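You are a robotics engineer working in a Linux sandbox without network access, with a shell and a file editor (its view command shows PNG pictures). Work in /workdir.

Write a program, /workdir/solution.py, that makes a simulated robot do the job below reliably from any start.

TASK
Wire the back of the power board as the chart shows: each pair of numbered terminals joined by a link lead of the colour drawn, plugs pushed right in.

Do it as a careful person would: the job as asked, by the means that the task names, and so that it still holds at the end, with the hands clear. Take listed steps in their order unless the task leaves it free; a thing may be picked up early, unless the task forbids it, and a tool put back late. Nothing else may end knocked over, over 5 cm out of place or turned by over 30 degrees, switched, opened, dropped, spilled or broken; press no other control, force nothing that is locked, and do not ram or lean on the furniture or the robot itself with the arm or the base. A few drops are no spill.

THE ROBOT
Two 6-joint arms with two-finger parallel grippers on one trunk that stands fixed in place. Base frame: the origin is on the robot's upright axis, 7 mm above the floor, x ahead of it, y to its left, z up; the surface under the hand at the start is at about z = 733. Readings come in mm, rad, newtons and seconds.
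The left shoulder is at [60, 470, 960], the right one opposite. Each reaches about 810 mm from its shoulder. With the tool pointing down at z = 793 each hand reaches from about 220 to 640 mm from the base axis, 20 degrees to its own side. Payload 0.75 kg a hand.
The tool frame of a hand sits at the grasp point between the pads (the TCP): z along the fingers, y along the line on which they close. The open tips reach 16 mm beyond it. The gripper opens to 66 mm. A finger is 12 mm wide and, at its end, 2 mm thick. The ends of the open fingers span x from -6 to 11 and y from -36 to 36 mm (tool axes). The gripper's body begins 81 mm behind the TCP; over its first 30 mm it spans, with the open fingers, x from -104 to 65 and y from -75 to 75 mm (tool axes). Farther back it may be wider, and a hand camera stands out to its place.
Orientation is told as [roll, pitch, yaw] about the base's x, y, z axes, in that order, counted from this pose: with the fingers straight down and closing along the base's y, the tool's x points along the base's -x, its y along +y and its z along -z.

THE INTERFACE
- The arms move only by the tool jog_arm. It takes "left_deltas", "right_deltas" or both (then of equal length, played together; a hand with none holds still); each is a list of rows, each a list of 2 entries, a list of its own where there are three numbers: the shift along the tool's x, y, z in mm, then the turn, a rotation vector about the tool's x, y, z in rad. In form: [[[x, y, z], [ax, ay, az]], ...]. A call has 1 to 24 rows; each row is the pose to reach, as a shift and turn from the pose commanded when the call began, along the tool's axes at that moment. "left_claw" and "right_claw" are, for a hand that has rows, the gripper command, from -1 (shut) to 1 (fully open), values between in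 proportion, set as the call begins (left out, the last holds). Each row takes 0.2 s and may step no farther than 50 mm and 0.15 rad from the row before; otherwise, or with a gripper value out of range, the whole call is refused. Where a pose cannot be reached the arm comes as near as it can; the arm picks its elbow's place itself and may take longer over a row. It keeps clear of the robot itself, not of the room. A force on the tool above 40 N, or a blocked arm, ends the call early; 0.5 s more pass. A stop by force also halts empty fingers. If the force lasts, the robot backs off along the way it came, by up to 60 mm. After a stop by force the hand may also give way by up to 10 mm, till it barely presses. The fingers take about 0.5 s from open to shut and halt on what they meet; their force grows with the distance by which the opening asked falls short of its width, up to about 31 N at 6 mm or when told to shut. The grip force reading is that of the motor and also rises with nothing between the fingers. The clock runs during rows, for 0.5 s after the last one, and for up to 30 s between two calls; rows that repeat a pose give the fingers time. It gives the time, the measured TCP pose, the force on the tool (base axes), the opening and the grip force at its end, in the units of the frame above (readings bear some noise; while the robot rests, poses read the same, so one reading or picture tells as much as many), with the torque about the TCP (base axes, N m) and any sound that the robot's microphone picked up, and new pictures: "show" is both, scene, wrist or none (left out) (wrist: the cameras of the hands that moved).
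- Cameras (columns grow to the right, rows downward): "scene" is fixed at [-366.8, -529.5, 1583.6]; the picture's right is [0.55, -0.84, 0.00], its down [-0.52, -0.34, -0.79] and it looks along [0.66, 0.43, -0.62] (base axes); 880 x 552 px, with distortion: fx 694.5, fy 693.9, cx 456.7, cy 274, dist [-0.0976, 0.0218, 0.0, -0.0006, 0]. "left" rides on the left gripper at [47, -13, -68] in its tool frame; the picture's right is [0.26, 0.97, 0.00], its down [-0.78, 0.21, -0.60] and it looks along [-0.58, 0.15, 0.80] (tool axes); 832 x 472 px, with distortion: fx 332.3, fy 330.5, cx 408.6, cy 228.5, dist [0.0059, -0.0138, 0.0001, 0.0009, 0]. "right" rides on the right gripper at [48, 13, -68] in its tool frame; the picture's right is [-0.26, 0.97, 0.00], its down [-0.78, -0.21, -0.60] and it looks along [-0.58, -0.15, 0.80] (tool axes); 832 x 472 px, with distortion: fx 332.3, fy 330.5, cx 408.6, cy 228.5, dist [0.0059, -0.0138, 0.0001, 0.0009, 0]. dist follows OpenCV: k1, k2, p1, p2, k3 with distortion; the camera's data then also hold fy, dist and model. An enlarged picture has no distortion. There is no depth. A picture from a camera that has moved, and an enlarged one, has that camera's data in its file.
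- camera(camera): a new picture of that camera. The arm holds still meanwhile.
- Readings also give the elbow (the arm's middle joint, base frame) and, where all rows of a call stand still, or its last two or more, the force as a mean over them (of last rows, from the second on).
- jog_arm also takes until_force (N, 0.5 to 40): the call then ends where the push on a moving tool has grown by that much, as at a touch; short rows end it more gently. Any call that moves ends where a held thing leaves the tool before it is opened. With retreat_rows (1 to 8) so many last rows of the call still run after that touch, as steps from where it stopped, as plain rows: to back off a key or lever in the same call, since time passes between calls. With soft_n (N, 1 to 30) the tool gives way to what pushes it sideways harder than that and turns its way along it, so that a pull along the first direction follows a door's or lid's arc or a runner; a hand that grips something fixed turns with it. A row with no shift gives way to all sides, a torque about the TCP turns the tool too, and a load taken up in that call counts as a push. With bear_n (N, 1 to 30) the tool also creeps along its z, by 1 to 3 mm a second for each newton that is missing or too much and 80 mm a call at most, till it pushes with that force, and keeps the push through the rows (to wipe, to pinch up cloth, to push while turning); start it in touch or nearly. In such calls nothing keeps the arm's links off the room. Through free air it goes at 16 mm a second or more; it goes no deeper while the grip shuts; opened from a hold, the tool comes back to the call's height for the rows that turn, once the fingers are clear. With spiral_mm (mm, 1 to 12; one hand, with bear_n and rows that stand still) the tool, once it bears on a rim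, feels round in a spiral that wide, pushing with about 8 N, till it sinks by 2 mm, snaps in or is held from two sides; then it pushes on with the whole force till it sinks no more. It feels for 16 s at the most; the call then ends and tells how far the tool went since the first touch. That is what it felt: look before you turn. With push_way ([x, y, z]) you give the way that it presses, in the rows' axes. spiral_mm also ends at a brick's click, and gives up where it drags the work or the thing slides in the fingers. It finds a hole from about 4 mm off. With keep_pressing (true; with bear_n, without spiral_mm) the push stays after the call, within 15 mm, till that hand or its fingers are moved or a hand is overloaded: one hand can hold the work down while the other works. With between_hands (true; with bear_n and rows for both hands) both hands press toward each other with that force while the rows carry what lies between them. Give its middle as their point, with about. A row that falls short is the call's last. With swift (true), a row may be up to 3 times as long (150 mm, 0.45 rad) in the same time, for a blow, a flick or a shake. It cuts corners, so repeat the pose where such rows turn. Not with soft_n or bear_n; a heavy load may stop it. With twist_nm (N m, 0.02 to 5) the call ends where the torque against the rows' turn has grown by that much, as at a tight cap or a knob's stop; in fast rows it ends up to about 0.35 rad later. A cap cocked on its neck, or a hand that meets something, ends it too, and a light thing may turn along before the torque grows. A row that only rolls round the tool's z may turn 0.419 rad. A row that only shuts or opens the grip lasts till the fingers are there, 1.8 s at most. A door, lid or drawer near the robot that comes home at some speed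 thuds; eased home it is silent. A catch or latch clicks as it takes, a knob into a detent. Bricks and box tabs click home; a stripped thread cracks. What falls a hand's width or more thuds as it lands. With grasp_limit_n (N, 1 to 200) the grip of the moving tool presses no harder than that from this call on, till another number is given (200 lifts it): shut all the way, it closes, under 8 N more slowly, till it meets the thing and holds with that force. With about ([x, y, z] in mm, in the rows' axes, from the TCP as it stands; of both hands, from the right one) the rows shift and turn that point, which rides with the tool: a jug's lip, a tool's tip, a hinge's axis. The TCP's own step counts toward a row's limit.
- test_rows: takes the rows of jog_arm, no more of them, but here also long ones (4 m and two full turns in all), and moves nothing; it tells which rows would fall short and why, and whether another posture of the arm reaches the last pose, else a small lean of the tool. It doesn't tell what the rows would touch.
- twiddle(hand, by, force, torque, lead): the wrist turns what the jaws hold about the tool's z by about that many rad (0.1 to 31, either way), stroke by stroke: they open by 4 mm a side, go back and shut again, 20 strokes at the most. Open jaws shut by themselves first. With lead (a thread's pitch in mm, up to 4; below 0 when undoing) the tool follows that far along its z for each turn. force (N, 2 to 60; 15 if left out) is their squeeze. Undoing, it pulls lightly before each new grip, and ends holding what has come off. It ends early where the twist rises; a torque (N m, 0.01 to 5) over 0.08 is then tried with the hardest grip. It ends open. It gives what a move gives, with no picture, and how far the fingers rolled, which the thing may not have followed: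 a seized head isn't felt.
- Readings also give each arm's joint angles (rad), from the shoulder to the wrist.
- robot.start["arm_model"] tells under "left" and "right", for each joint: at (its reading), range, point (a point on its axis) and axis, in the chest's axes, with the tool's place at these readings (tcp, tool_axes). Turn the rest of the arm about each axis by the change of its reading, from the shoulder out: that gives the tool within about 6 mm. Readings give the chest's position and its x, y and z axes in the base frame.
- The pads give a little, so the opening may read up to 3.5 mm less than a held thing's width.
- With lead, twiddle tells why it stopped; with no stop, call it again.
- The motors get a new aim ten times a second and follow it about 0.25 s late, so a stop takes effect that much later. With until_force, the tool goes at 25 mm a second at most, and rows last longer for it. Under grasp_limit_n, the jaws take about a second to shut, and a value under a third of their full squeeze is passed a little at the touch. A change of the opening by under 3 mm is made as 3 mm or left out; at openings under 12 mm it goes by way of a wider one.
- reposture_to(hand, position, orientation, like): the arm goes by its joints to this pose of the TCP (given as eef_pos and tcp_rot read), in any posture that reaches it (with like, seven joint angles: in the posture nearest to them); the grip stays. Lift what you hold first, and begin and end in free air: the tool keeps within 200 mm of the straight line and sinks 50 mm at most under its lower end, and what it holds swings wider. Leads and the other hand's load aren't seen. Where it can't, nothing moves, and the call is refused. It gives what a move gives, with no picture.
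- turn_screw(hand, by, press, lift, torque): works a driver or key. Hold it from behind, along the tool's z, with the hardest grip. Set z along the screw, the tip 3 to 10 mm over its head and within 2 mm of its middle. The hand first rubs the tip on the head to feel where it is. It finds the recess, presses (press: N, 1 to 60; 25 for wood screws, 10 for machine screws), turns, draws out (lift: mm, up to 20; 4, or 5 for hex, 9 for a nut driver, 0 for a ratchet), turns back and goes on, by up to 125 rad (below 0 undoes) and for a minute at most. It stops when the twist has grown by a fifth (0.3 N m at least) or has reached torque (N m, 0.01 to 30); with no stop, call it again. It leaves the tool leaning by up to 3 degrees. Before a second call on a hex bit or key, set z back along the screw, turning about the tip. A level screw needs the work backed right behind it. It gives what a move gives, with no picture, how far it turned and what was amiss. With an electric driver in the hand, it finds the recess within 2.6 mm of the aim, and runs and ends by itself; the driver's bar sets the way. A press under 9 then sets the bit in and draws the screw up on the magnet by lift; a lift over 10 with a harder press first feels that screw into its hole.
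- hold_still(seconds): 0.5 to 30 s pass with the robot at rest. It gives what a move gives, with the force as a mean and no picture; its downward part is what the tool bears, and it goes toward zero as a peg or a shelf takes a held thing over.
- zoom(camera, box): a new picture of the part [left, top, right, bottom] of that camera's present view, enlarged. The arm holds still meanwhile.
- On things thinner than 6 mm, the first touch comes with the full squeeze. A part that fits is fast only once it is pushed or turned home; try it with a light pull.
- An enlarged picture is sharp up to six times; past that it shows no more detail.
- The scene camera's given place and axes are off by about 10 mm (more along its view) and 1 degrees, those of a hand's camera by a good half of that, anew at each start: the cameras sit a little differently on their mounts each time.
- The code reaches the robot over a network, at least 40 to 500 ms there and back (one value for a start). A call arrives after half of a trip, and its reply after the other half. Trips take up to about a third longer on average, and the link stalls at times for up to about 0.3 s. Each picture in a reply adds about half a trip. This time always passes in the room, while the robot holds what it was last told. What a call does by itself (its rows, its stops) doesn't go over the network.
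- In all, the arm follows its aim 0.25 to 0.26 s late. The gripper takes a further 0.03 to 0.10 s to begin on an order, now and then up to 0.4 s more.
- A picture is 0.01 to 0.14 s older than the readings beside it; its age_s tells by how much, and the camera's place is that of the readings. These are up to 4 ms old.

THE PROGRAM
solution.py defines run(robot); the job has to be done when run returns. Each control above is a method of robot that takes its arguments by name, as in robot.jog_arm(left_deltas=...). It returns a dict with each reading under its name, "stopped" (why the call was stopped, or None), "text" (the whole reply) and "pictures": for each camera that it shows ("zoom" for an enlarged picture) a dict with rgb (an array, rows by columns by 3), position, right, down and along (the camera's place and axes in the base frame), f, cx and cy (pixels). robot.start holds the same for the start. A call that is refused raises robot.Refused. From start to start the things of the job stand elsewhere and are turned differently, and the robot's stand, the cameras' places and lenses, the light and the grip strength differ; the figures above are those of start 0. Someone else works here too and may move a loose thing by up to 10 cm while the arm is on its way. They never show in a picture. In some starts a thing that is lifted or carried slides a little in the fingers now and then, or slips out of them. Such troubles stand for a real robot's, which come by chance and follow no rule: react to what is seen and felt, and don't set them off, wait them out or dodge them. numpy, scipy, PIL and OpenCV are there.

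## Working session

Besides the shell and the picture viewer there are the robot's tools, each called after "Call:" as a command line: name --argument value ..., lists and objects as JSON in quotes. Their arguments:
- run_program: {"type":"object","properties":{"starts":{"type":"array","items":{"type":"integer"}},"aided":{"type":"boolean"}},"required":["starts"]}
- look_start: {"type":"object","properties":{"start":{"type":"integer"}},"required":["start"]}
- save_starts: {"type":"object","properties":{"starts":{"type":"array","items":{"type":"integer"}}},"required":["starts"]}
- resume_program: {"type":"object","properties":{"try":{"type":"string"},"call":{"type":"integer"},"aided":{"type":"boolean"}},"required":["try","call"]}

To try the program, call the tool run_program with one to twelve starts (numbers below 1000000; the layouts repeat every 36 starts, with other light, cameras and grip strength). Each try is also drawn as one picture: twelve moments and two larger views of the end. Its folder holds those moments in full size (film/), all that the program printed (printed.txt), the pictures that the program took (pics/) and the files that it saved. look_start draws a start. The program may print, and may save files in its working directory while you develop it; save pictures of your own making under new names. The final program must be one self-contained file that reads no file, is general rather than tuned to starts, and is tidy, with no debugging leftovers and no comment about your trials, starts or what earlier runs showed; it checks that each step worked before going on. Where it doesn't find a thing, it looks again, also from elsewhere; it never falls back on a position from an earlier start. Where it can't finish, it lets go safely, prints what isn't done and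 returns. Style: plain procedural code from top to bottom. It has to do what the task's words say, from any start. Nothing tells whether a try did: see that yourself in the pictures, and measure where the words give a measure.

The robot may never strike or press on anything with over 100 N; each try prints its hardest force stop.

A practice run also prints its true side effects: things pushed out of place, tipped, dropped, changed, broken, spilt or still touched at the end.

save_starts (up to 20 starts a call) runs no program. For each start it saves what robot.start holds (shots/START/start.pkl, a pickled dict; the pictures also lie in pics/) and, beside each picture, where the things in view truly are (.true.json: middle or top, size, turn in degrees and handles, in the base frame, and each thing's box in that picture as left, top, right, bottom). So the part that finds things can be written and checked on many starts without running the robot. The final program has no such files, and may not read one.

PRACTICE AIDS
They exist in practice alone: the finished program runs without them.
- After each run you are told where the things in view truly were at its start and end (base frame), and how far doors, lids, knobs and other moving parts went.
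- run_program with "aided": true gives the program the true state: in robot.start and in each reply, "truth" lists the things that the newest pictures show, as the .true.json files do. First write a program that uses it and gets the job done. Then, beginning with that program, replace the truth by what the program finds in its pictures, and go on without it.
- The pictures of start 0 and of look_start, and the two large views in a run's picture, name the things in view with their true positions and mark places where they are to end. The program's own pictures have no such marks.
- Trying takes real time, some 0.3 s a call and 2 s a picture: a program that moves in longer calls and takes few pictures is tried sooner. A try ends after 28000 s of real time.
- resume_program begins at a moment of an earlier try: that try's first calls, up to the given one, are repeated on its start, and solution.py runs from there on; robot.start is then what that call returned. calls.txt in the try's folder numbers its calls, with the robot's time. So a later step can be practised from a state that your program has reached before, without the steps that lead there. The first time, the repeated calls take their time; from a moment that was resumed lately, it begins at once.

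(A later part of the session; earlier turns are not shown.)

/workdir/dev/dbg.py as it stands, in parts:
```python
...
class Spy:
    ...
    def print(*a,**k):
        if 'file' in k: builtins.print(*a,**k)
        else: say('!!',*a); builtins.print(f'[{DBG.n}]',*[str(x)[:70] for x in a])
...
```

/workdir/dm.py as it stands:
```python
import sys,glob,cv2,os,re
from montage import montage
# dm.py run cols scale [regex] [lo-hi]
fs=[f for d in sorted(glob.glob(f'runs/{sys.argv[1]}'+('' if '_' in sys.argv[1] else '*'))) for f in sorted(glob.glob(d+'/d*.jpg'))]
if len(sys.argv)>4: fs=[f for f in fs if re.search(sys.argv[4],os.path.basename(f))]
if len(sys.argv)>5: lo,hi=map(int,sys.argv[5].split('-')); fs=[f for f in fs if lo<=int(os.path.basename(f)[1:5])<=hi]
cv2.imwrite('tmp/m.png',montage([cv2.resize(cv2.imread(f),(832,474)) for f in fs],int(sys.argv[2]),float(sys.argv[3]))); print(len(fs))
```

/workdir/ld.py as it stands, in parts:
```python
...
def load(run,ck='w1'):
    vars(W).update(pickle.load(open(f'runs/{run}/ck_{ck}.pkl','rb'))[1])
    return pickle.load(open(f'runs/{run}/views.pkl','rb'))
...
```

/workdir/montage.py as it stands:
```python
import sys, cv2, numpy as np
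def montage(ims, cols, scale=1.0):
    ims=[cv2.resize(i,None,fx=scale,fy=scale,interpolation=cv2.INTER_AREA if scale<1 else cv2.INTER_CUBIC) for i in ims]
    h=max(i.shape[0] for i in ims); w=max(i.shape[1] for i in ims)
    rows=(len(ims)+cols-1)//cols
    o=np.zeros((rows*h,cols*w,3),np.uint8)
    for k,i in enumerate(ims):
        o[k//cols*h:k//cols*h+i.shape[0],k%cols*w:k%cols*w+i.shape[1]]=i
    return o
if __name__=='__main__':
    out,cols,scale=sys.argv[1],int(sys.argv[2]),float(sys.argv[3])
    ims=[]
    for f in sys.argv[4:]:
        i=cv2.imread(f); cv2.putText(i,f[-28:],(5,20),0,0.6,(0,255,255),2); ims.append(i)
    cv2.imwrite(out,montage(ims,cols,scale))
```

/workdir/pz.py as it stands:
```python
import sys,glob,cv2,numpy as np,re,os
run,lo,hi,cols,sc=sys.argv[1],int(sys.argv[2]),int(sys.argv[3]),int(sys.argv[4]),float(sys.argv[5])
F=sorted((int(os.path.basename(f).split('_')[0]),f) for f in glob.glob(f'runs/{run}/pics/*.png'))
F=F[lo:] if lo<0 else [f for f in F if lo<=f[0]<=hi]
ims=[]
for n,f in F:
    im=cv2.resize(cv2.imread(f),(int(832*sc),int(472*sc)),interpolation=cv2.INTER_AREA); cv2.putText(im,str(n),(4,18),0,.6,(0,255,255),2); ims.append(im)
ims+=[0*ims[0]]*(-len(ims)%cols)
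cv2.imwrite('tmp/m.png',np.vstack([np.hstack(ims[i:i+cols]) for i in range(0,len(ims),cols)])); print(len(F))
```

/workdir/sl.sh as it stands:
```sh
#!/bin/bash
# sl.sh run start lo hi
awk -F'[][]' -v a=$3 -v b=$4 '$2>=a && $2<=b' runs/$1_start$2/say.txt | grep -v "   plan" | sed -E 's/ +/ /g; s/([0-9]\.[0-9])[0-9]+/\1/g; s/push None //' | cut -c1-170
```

View /workdir/tmp/m.png

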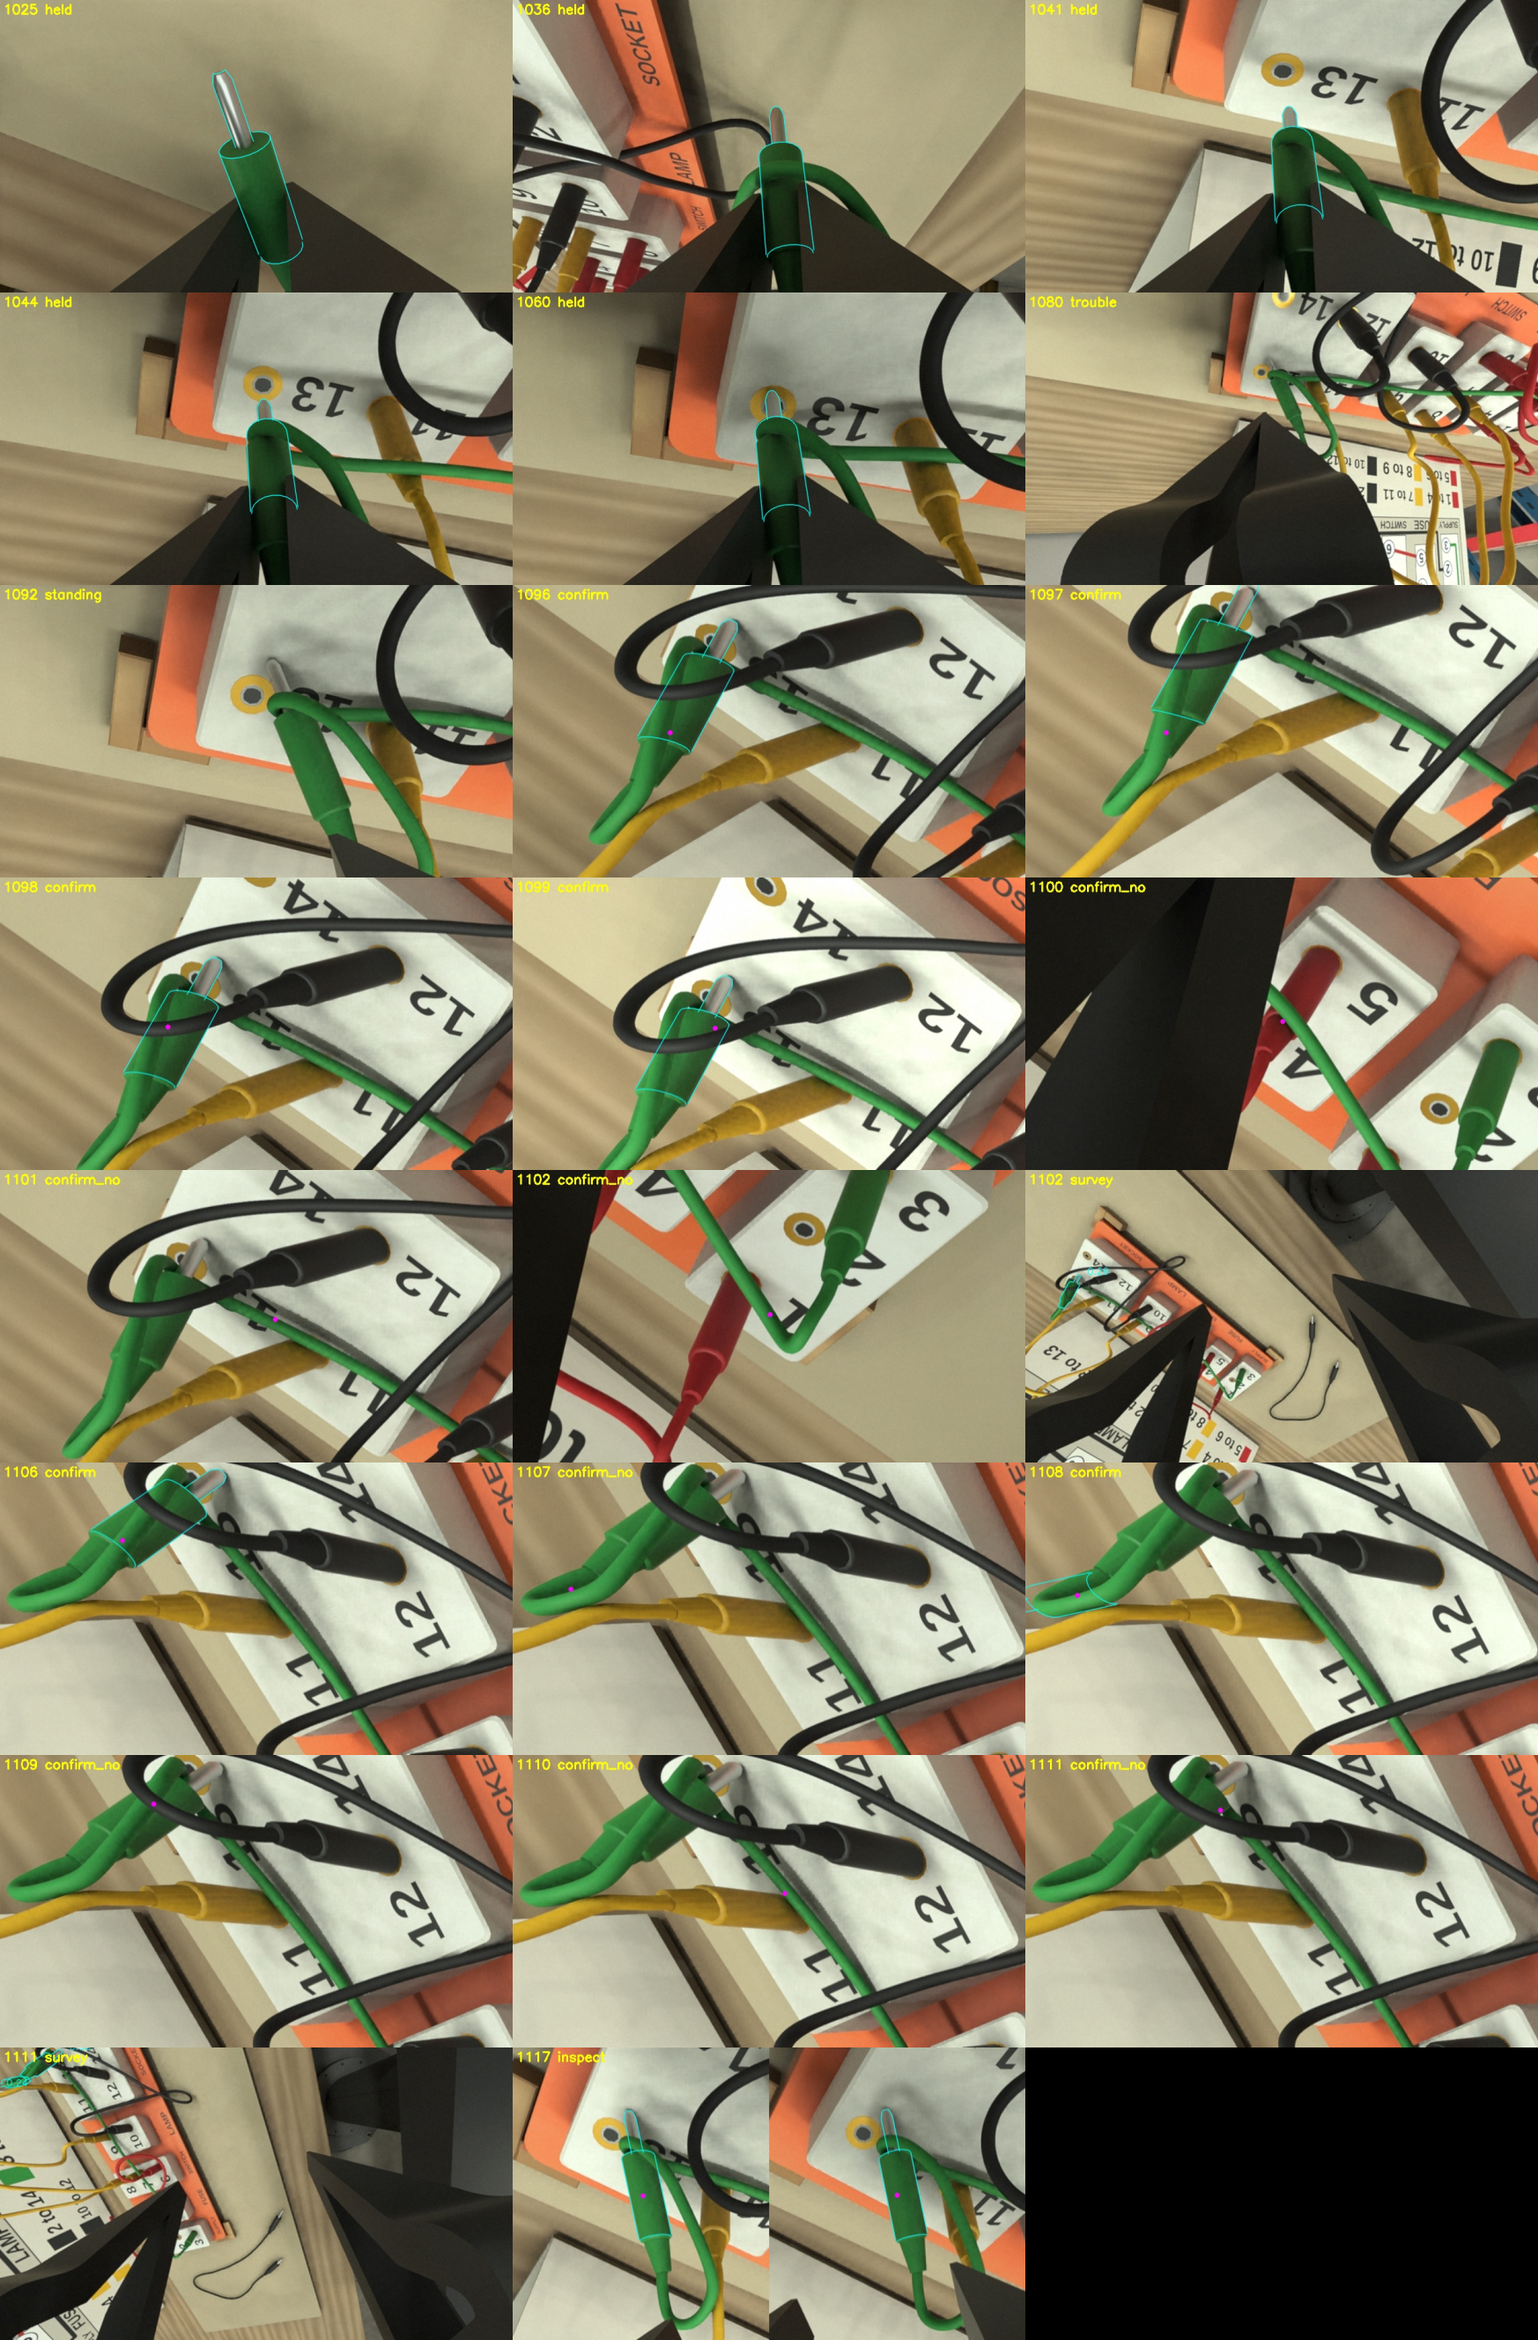

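```bash
cd /workdir && ./sl.sh 057 90 1330 1560 | grep -v " at \[" | cut -c1-120 | grep -v confirm; ./sl.sh 057 90 1385 1425 | grep " at \["; python3 dm.py 057_start90 4 0.5 "board|held|trouble" 1200-1620; cat runs/05[1-7]*/say.txt | grep LANDED | sed -E 's/.*LANDED \[ *//; s/\]//' | awk '{print $3}' | sort -n | awk '{a[NR]=$1} END{print NR; for(i=NR-30;i<=NR;i++) printf "%s ", a[i]; print ""; print a[int(NR/2)], a[int(NR*.8)], a[int(NR*.9)]}'
```

```text
[1332] back [ 0. -0. 0.] 0.1 0.1
[1339] ck w6
[1339] === FIT black 2 left
[1347] survey left black [-106. 263. -35.] [([-126, 253], 0.6), ([-154, 161], 0.2)]
[1347] chosen [-126. 253. -37.] left
[1353] inspect black [-126.1 252.9 -36.2] [-0.8 -0.5 -0.0] s79 t88 moved [-0.3 0.0 0.6] 
[1360] picked True w 8.0
[1362] held angle 90 y 0.1 out 16.2 tip [32.6 0.2 12.5 ] s98 w 8.0 world y-235 t90 
[1362] swivel to 13 ()
[1373] held angle 28 y 0.3 out 16.9 tip [17.2 0.3 37.7] s79 w 8.0 world y-111 t18 
[1378] held angle 28 y 0.4 out 17.1 tip [17.1 0.3 37.9] s59 w 8.0 world y-143 t0 
[1378] ring 2 None
[1378] !! sweep [0.9 0.4]
[1389] held angle 28 y -0.1 out 16.9 tip [17.3 0.1 37.6] s61 w 8.0 world y64 t1 
[1389] ring 2 [ 3.8 -3.2 0. ]
[1400] LANDED [-0.1 -0.0 -5.6 ]
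[1419] PRESS left gap 5.6 lean 0.4 w 5.1 d 597 F 4.3 was 7.4
[1421] FLUSH 2 True
[1433] PRESS left gap 5.6 lean 0.4 w 5.6 d 597 F 4.2 was 5.6
[1435] FLUSH 2 True
[1447] PRESS left gap 5.2 lean 0.4 w 5.3 d 597 F 2.1 was 5.6
[1449] FLUSH 2 True
[1461] PRESS left gap 5.8 lean 0.4 w 5.5 d 597 F 0.2 was 5.4
[1463] FLUSH 2 True
[1477] PRESS left gap 5.7 lean 0.4 w 5.3 d 597 F -0.9 was 5.7
[1479] FLUSH 2 True
[1480] back [ 0. 32. -17.] 0.4 0.4
[1485] SEATED 2 False []
[1485] === FIT black 14 right
[1489] survey left black [-115. 260. -35.] [([-160, 175], 0.5)]
[1489] chosen [-160. 175. -37.] right
[1497] inspect black [-158.1 175.9 -36.5 ] [-0.9 0.1 -0.2] s37 t77 moved [1.3 0.7 0.8] 
[1505] picked True w 8.0
[1507] held angle 87 y -0.4 out 18.3 tip [34.6 -0.3 13.2] s72 w 8.0 world y82 t77 
[1507] swivel to 13 ()
[1518] held angle 22 y -0.2 out 18.6 tip [14.9 -0.3 40.6] s53 w 8.0 world y-51 t18 
[1523] held angle 22 y -0.2 out 19.7 tip [14.4 -0.5 42.0] s74 w 8.0 world y-85 t0 
[1523] ring 14 None
[1548] LANDED [ 0.2 -1.3 -0.8]
[1552] held angle 31 y -0.1 out 17.8 tip [19.4 -0.1 37.5] s78 w 8.0 world y-236 t9 
[1556] held angle 31 y -0.2 out 19.0 tip [18.5 -0.5 39.4] s86 w 8.0 world y-48 t0 
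[1556] ring 14 None
[1385] at [ 16.8 134.5 11.3] miss [-4.5 -3.9 0.8] F [-9.0, 5.1, 2.7] w 8.0
[1386] at [ 17.0 136.4 17.6 ] miss [-0.7 -0.4 -0.8] F [8.3, -6.5, -2.9] w 8.0
[1387] at [ -0.7 116.4 17.5] miss [-0.4 -0.4 -0.4 ] F [9.6, -6.7, -2.6] w 8.0
[1390] at [ 2.7 121.0 14.8] miss [-0.9 1.0 -0.9 ] F [-7.3, 5.9, 1.0] w 8.0
[1391] at [ 3.3 120.3 10.4] miss [-0.2 0.4 -0.3 ] F [1.9, -1.2, 2.3] w 8.0
[1392] at [ 4.1 118.6 10.1] miss [ 0.4 -1.3 6.3] push [0. 0. 0.] F [-2.5, 3.4, 9.8] w 8.0
[1393] at [ 3.2 119.3 11.2] miss [-0.9 0.7 -1.5] push [0. 0. 0.] F [-6.5, 5.9, 0.1] w 8.0
[1394] at [ 2.9 116.3 11.4] miss [-0.2 0.3 -0.3 ] F [-7.5, 5.1, 2.0] w 8.0
[1395] at [ 3.3 115.5 5.9] miss [ 0.1 -0.4 0.7] push [-0. -0. -1.5] F [0.3, 0.7, 6.1] w 8.0
[1396] at [ 3.5 115.6 4.4] miss [0.2 0.1 0.9] push [-0. -0. -4.] F [-8.7, 6.8, 7.5] w 8.0
[1397] at [ 3.4 115.9 3.5] miss [0.0 0.4 1.6] push [-0. -0. -8.] F [1.2, 0.6, 17.4] w 8.0
[1398] at [ 3.1 115.8 3.3] miss [-0.2 0.3 2.3] push [ -0. -0. -12.] F [-3.0, 2.8, 17.9] w 8.0
[1399] at [ 3.1 115.9 3.1] miss [-0.2 0.4 2.3 ] push [ -0. -0. -14.] F [-4.9, 4.2, 20.9] w 8.0
[1400] at [ 2.9 115.8 3.1] miss [-0.2 -0.1 0. ] push [0. 0. 0.] F [-2.6, 1.2, 2.9] w 8.0
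[1402] at [ 0.9 114.7 12.6] miss [-2.5 0.4 -3.4] F [-1.1, -0.4, -5.7] w 14.8
[1403] at [ 2.4 114.0 13.6] miss [-1.0 -0.2 -2.4] F [3.1, -2.1, -5.2] w 14.8
[1404] at [ 3.9 113.6 16.5] miss [ 0.4 -0.6 0.4] F [-0.5, -0.4, -4.2] w 14.8
[1407] at [ 3.9 115.0 20.6 ] miss [ 0.3 0.8 -0.5 ] F [0.1, -1.4, -3.8] w 14.8
[1408] at [ 4.6 113.9 22.3] miss [ 1.1 -0.2 1.2] F [8.9, -6.3, -2.5] w 14.8
[1409] at [ 3.6 114.6 22. ] miss [0.1 0.3 0.8] F [-6.2, 5.6, 1.0] w 14.8
[1411] at [ 3.0 115.2 19.8] miss [-0.4 1. -2.0] push [ 0. 0. -12.] F [4.4, -3.3, 16.8] w 4.1
[1412] at [ 1.6 116.3 15.1 ] miss [-1.8 2.0 -4.7] push [ 0. 0. -19.1] F [4.2, -3.0, 23.7] w 4.6
[1413] at [ 2.0 116.0 15.0] miss [-1.4 1.8 -0.1] push [ 0. 0. -24.1] F [-2.2, 4.1, 32.8] w 4.6
[1414] at [ 2.6 115.8 14.9] miss [-0.8 1.6 -0.1] push [ 3. 0. -23.2] F [-3.7, 1.3, 33.9] w 4.6
[1415] at [ 1.7 116.1 14.7] miss [-1.7 1.9 -0.2] push [ -3. 0. -20.8] F [-0.7, 3.5, 27.7] w 4.6
[1416] at [ 2.1 116.2 14.7] miss [-1.4 2.0 -0.0] push [ 0. 3. -22.2] F [-8.2, 4.4, 30.6] w 4.8
[1417] at [ 2.2 115.8 14.7] miss [-1.2 1.5 -0. ] push [ 0. -3. -21.9] F [-0.8, 5.0, 29.3] w 4.8
[1418] at [ 2.1 115.7 14.7] miss [-1.3 1.4 -0.0] push [ 0. 0. -24.3] F [-3.5, 3.3, 29.9] w 4.8
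[1419] at [ 2.3 115.7 14.7] miss [ 0.2 0. -0. ] push [0. 0. 0.] F [3.0, -1.0, 4.3] w 4.8
[1423] at [ 3.0 114.0 14.4] miss [-0.5 -0.2 0.1] F [-7.9, 6.2, 1.1] w 14.6
[1425] at [ 3.2 113.8 14.2] miss [-0.3 -0.4 -0.2 ] push [ 0. 0. -12.] F [1.2, -0.1, 19.3] w 5.0
16
185
-8.26 -8.23 -8.22 -8.22 -8.17 -8.16 -8.14 -8.1 -8.1 -8.09 -8.08 -8.06 -8.04 -8.02 -8. -5.6 -5.4 -4.9 -4.56 -0.86 -0.84 -0.83 -0.82 -0.76 -0.53 -0.49 -0.48 -0.34 -0.22 0.06 0.84 
-8.91 -8.32 -8.06
```

View /workdir/tmp/m.png

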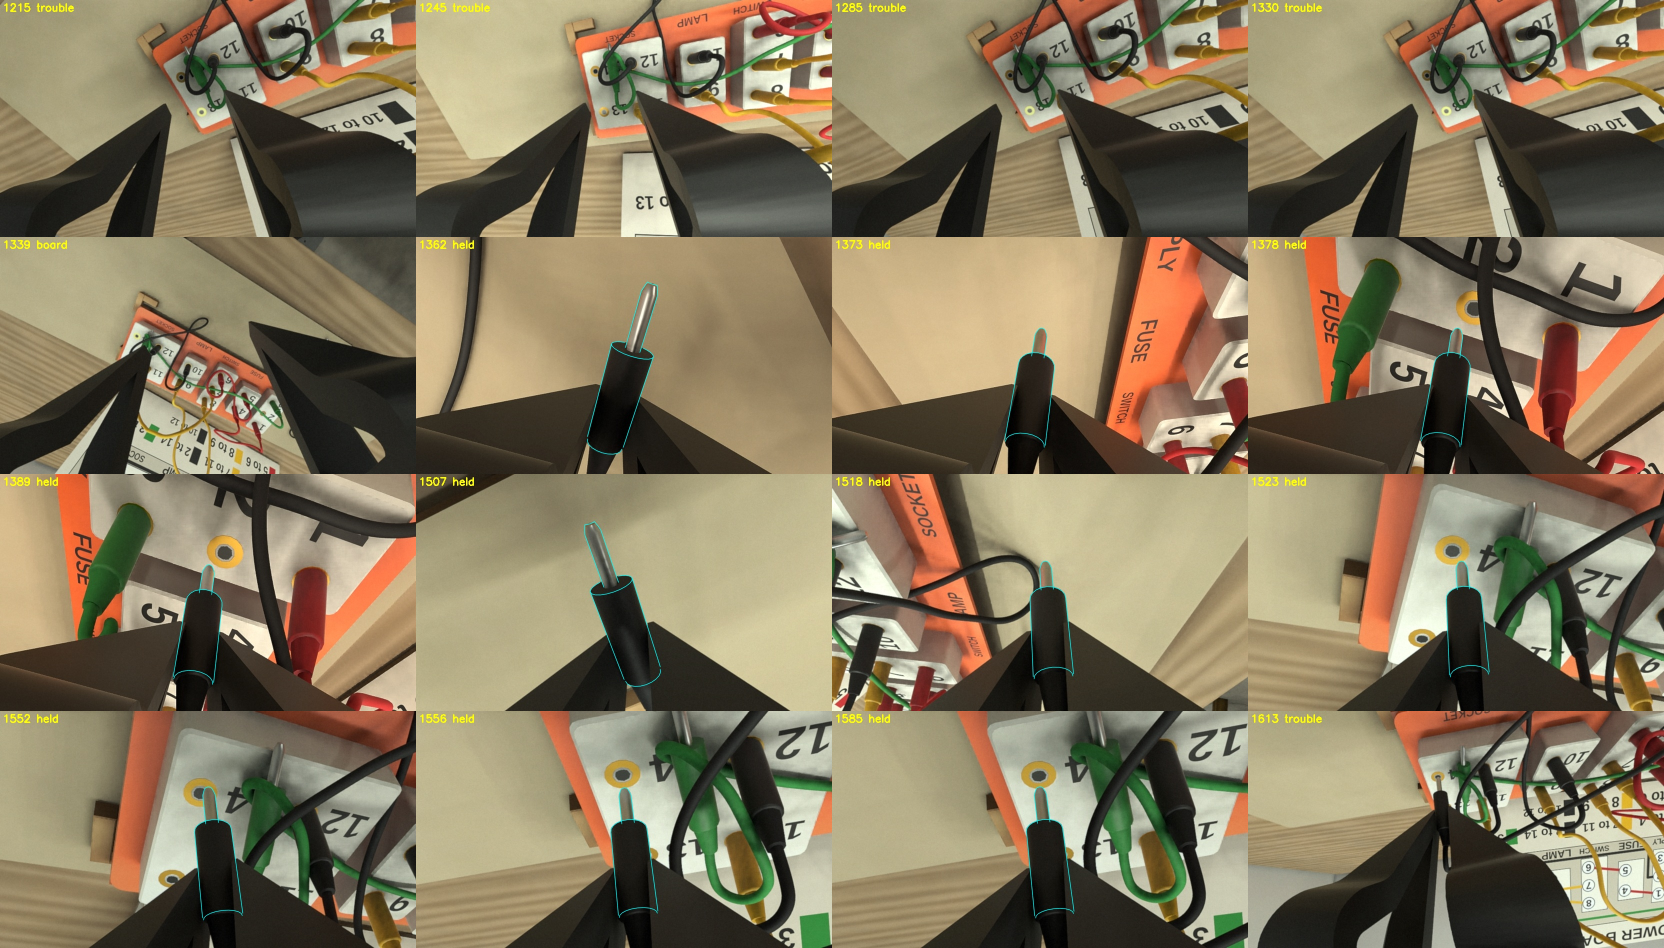

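```bash
cd /workdir && cat src/a_head.py | sed -n 1,59p; cat src/c_motion.py | sed -n 60,172p; python3 - <<'EOF'
import pickle,numpy as np
np.set_printoptions(suppress=True,precision=0)
L=pickle.load(open('runs/057_start90/log.pkl','rb'))
for n,name,kw,o in L:
    if 1149<=n<=1178 and name!='zoom': print(n,name,len(kw.get('right_deltas',[])),o.get('right_eef_pos'),o.get('right_wrist_force'),o.get('right_gripper_width'),o.get('stopped'),o.get('sound',''), [l for l in o['text'].split('\n') if 'thud' in l or 'heard' in l])
EOF
grep -E -A3 "LANDED.*-(5\.4|4\.56)" runs/057*/say.txt | grep -v " at \[" | cut -c1-150
```

```text
"""Wire the power board with link leads as its chart shows.

The board's sockets serve as a calibration target for both arms and hand cameras.  The links are
read from the chart's legend.  Each plug is picked up from above, swivelled in the fingers until it
points out of them, and pushed into its socket.  Lengths are in mm and angles in rad.
"""
import itertools
from types import SimpleNamespace

import cv2
import numpy as np
from scipy import ndimage
from scipy.optimize import least_squares, linear_sum_assignment
from scipy.spatial.transform import Rotation

HANDS = ("left", "right")
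SIDE = {"left": 1, "right": -1}
OTHER = {"left": "right", "right": "left"}
UP = np.array([0.0, 0.0, 1.0])

COLOURS = ("red", "yellow", "black", "green")
LONG_COLOURS = ("black", "green")  # these leads reach from end to end of the board
SWATCHES = np.array([divmod(k, 2) for k in range(7)], float)  # column and row of the entries in the chart's legend

# Terminals 1 to 14 on the board: x away from the robot, y to its left, at nominal size.
SOCKETS = np.array([(28, 131), (0, 131), (-28, 131), (16, 78), (-16, 78), (-28, 22), (0, 22), (28, 22),
                    (16, -34), (-16, -34), (22, -92), (-22, -92), (22, -130), (-22, -130)], float)

TABLE, MAT = -52.0, -40.0  # levels under the terminals
TABLE_EDGE = -230.0
LEGEND = np.array([205.0, 0.0, 0.0])  # about where the chart's legend stands, behind the board
# The mat, four corner stops, the plate and five blocks: least and most x, least and most y, and the top.
BOXES = ((-160, 95, -440, 400, MAT), (-73, -39, 143, 177, -30), (-73, -39, -164, -130, -30), (39, 73, 143, 177, -30),
         (39, 73, -164, -130, -30), (-63, 63, -153, 167, -23), (-42, 42, -140, -60, 0), (-31, 31, -45, -5, 0),
         (-42, 42, 11, 51, 0), (-31, 31, 67, 107, 0), (-42, 42, 119, 159, 0))
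STOPS = {"left": (-68, 141.5, -36.2), "right": (-68, -128.5, -36.2)}  # where a pin bears on a front corner stop
PIN, BODY, TAIL, RADIUS = 14.0, 26.0, 10.0, 5.0  # a plug at nominal size
SURE = 0.38  # the score over which a plug in a picture is beyond doubt
HOPELESS = 20.0  # the cost from which a grasp is not tried

UPPER_ARM, FOREARM, HAND = np.array([60.0, 0.0, 300.0]), 300.0, 199.7
SPAN = 596.0  # from the shoulder to the wrist, at the most
TOOL_AXES = np.array([[0.0, 0.0, 1.0], [0.0, 1.0, 0.0], [-1.0, 0.0, 0.0]])
JOINT_LOW = np.array([-3.0, -1.7, 0.55, -2.9, 0.25, -2.9])
JOINT_HIGH = np.array([3.0, 1.17, 3.0, 2.9, 2.1, 2.9])
FINGERTIP = np.array([3.4, 0.0, 16.0])  # between the ends of the fingers, in the tool's frame
GRIP = np.array([3.4, 0.0, 11.2])  # where the fingers hold a plug
STIFFNESS = np.array([68.0, 260.0, 250.0, 70.0, 150.0, 30.0])  # N m per rad
DEAD_BAND = np.array([2.8, 1.4, 7.3, 2.3, 3.2, 3.2]) / 1000
LOADED_BAND = np.array([0, 26.5, 0, 0, 0, 0]) / 1e6  # more dead band for each mm of the hand's lever
SAG = np.array([0, 42.5, 24.3, 106, 37.3, 0]) / 1e6  # for each mm of that lever

W = SimpleNamespace()  # what is known of the robot and the work in this run


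class Trouble(Exception):
    """A step did not work out."""


    if any(q is None for q in path):
        raise Trouble("the %s arm cannot make a move" % hand)
    last, aims = joints(hand), [W.aim[hand] + W.offset[hand]]
    sag, band = slack(hand, last)
    play = np.clip((aims[0] - last - sag - W.strain[hand]) / band, -1, 1)
    strain = np.zeros(6)
    if push is not None:
        p, R = forward(hand, path[-1])
        strain = jacobian(hand, path[-1], p + R @ FINGERTIP).T @ push / 1000 / STIFFNESS
    for row, q in enumerate(path, 1):
        strained = W.strain[hand] + (strain - W.strain[hand]) * row / len(path)
        urge = q - last + 0.5 * strain / len(path)
        play = np.where(np.abs(urge) > 0.0008 / len(path), np.sign(urge), 0.7 * play)
        sag, band = slack(hand, q)
        aims += joint_path(hand, aims[-1], q + sag + band * play + strained, 48, 0.145)
        last = q
    poses = [forward(hand, aim - W.offset[hand]) for aim in aims]
    for first in range(0, len(aims) - 1, 24):
        p, R = poses[first]
        jog(hand, [(R.T @ (a - p), to_rotvec(R.T @ A)) for a, A in poses[first + 1:first + 25]], **options)
    W.aim[hand], W.strain[hand] = aims[-1] - W.offset[hand], strain
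    if push is None:
        doubt = W.doubt[hand]
        W.aim[hand] += doubt * np.clip(joints(hand) - last, -0.04 * doubt, 0.04 * doubt)
        W.doubt[hand] = max(0.72 * doubt, 0.2)


def forget_aim(hand):
    W.aim[hand], W.strain[hand], W.doubt[hand] = read_joints(hand) + slack(hand, joints(hand))[0], np.zeros(6), 0.9


def relax(hand):
    """Stop pressing, without moving."""
    follow(hand, [joints(hand)] * 3, push=0 * UP)


def joint_path(hand, start, goal, step=30.0, turn=0.11):
    count = 1
    while True:
        path = np.linspace(start, goal, count + 1)
        poses = [forward(hand, q) for q in path]
        need = max(max(np.linalg.norm(a - b) / step, np.arccos(np.clip((np.sum(A * B) - 1) / 2, -1, 1)) / turn)
                   for (a, A), (b, B) in zip(poses, poses[1:]))
        if need <= 1:
            return list(path[1:])
        count = max(count + 1, int(np.ceil(count * need)))


def straight_path(hand, start, goal, step=30.0, turn=0.11):
    """Joint angles along a straight line between two tool poses; None where the arm cannot follow it."""
    (p, R), (p1, R1) = start, goal
    spin = to_rotvec(R1 @ R.T)
    count = int(max(np.linalg.norm(p1 - p) / step, np.linalg.norm(spin) / turn)) + 1
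    path = [inverse(hand, p + (p1 - p) * t, from_rotvec(spin * t) @ R) for t in np.linspace(0, 1, count + 1)]
    if min(joint_margin(hand, q) for q in path[1:]) < -0.06:
        return None
    if path[0] is None or np.abs(np.diff(path, axis=0)).max() > 0.6:
        return None
    return path[1:]


def swing(hand, q, **options):
    follow(hand, joint_path(hand, joints(hand), q), **options)


def move(hand, p, R, step=30.0, turn=0.11, **options):
    follow(hand, straight_path(hand, pose(hand), (p, R), step, turn) or [None], **options)


def lifted(hand, p, R, height):
    """A pose raised to a height, and drawn in as far as the arm needs for that."""
    p = np.r_[p[:2], max(p[2], height)]
    wrist = p - HAND * R[:, 2] - shoulder(hand)
    excess = np.linalg.norm(wrist[:2]) - np.sqrt(SPAN ** 2 - wrist[2] ** 2)
    return p - max(excess, 0) * unit(wrist * [1, 1, 0]), R


def travel(hand, p, R, height, **options):
    """Go up to a height, across without sinking under it, and down to a pose."""
    ends = []
    for end in (pose(hand), (p, R)):
        above = lifted(hand, *end, height)
        low, high = inverse(hand, *end), inverse(hand, *above)
        if low is None or high is None:
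            raise Trouble("the %s arm cannot make a move" % hand)
        ends.append([low] + (straight_path(hand, end, above) or joint_path(hand, low, high)) + [high])
    across = joint_path(hand, ends[0][-1], ends[1][-1])
    for q in across:
        point = forward(hand, q)[0]
        q[1] -= max(height - point[2], 0) / max(np.linalg.norm((point - shoulder(hand))[:2]), 200)
    follow(hand, ends[0][1:] + across + ends[1][-2::-1], **options)


def shift(hand, by, **options):
    p, R = pose(hand)
    move(hand, p + by, R, **options)


def settle(hand, p, R, tolerance=1.0, tries=4):
    """Correct the resting pose until the fingertips are where they should be."""
    for _ in range(tries):
        here, axes = pose(hand)
        if np.linalg.norm(here - p + 20 * (axes - R)[:, 2]) < tolerance:
            break
        move(hand, p, R)
        if np.linalg.norm(pose(hand)[0] - p) > 6 and np.linalg.norm(W.reading[hand + "_wrist_force"]) > 12:
            raise Trouble("something is in the %s hand's way" % hand)


def grip(hand, width, force=200):
    jog(hand, [(np.zeros(3), np.zeros(3))] * 3, width, grasp_limit_n=force)


runs/057_start86/say.txt:[1065] LANDED [ 5.25 -1.42 -4.56]
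runs/057_start86/say.txt-[1067] held angle 57 y 2.9 out 17.4 tip [26.82  1.93 32.39] s60 w 8.6 world y87 t28 
runs/057_start86/say.txt-[1068] !! Socket 13: a plug sits awkwardly in the fingersTraceback (most recent call last):
  File "<stdin>", line 3, in <module>
FileNotFoundError: [Errno 2] No such file or directory: 'runs/057_start90/log.pkl'
```

```bash
cd /workdir && sed -n 1,58p src/c_motion.py; ls runs/057_start90 | grep -v "^d[0-9]"; sed -n 1158,1172p runs/057_start90/calls.txt | cut -c1-200; python3 pz.py 057_start90 1150 1176 4 0.5; grep -n "LANDED" runs/05[1-6]*/say.txt | grep -e "-5\.[34]"; sed -n '/^def find_rings/,/^def /p' src/d_board.py
```

```text
# ---------------------------------------------------------------- motion

def read_pose(hand):
    rpy = W.reading[hand + "_tcp_rot"]
    return np.array(W.reading[hand + "_eef_pos"], float), Rotation.from_euler("xyz", rpy).as_matrix() @ attitude(0)


def read_joints(hand):
    """Motor angles; the tool pose is told more finely than the angles themselves."""
    told = np.delete(np.array(W.reading[hand + "_joint angles"], float), 2)
    p, R = read_pose(hand)
    solved = inverse(hand, p + W.stand[hand], R)
    return solved if solved is not None and np.abs(solved - told).max() < 0.02 else told


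def joints(hand):
    return read_joints(hand) + W.offset[hand]


def pose(hand):
    return forward(hand, joints(hand))


def opening(hand):
    return W.reading[hand + "_gripper_width"]


def pressing(hand):
    return W.reading[hand + "_wrist_force"][2]


def jog(hand, rows, width=None, **options):
    options[hand + "_deltas"] = [[[float(v) for v in shift], [float(v) for v in turn]] for shift, turn in rows]
    if width is not None:
        options[hand + "_claw"] = float(np.clip(width / 33.0 - 1, -1, 1))
    W.at_rest = False
    try:
        W.reading = W.robot.jog_arm(**options)
        stopped = W.reading["stopped"]
    except W.robot.Refused as refusal:
        stopped = str(refusal)
    if stopped:
        forget_aim(hand)
        raise Trouble(stopped)


def slack(hand, q):
    """Each joint's sag and dead band, which grow with the weight that it bears."""
    axes, points, p, _ = links(hand, q)
    lever = np.cross(axes, 0.6 * points[3] + 0.4 * p - points)[:, 2]
    return SAG * lever, DEAD_BAND + LOADED_BAND * np.abs(lever)


def follow(hand, path, push=None, **options):
    """Run through true joint angles, leading each joint by its dead band.

    The joints are springs: with `push` (N) they are strained to press so at the end.  Without it the tool is
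    taken to be free, and what it misses its goal by corrects the estimate of where the motors aim.
calls.txt
ck_w1.pkl
ck_w2.pkl
ck_w3.pkl
ck_w4.pkl
ck_w5.pkl
ck_w6.pkl
film
film.png
pics
printed.txt
say.txt
solution.py
views.pkl
1158 1855.0 s zoom
1159 1857.3 s zoom
1160 1863.9 s jog_arm
1161 1865.2 s hold_still
1162 1865.5 s zoom
1163 1867.8 s jog_arm
1164 1869.1 s hold_still
1165 1869.4 s zoom
1166 1871.7 s jog_arm
1167 1873.0 s hold_still
1168 1873.3 s zoom
1169 1873.9 s zoom
1170 1875.5 s jog_arm
1171 1876.9 s jog_arm
1172 1877.9 s jog_arm
15
runs/055_start79/say.txt:65:[138] LANDED [ 1.62  1.9  -5.4 ]
def find_rings(view, corner, shape, pitch):
    """Middles of the brass rings on white, on the level of `corner`, the clearest first."""
    light = np.log(top_view(view, corner, shape, pitch).astype(np.float32) + 12)
    yellow = np.minimum(light[..., 0], light[..., 1] + 0.15) - light[..., 2]
    half = int(8.5 / pitch)
    x, y = np.meshgrid(*[np.arange(-half, half + 1) * pitch] * 2)
    radius, angle = np.hypot(x, y), np.arctan2(y, x)
    ring, around = (radius > 2.3) & (radius < 4.6), (radius > 5.8) & (radius < 7.8)
    quarters = []
    for k in range(4):
        sector = np.cos(angle - k * np.pi / 2) > 0.6
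        a, b = ring & sector, around & sector
        quarters.append(cv2.filter2D(yellow, -1, (a / a.sum() - b / b.sum()).astype(np.float32)))
    score, weakest = np.mean(quarters, 0), np.min(quarters, 0)
    white = cv2.filter2D(light.min(2), -1, (around / around.sum()).astype(np.float32)) > np.log(70)
    peak = (score == cv2.dilate(score, np.ones((half, half), np.uint8))) & (weakest > 0.05) & (weakest > 0.4 * score)
    v, u = np.nonzero((peak & white)[1:-1, 1:-1])
    order = np.argsort(-score[v + 1, u + 1])[:30]
    v, u = v[order] + 1, u[order] + 1
    middle = score[v, u]
    du = (score[v, u - 1] - score[v, u + 1]) / (2 * (score[v, u - 1] + score[v, u + 1] - 2 * middle) - 1e-9)
    dv = (score[v - 1, u] - score[v + 1, u]) / (2 * (score[v - 1, u] + score[v + 1, u] - 2 * middle) - 1e-9)
    return corner + pitch * np.stack([u + du, v + dv, 0 * du], 1)


def find_sockets(view):
```

View /workdir/tmp/m.png

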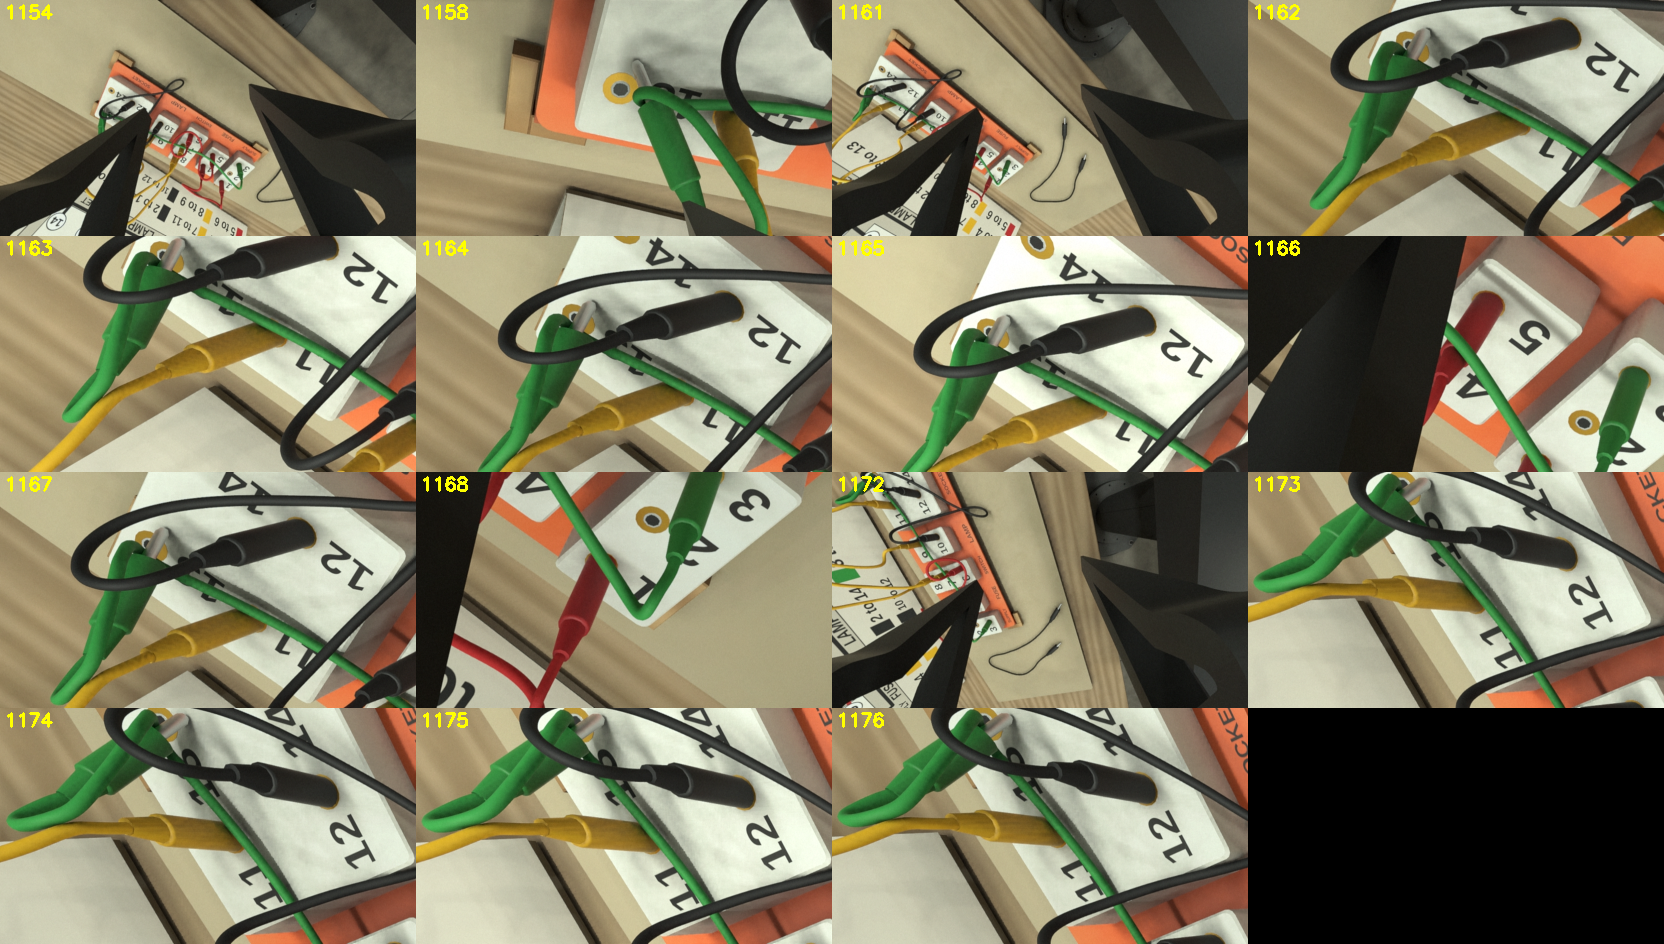

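```bash
cd /workdir && python3 pz.py 057_start90 1225 1246 4 0.5
```

```text
9
```

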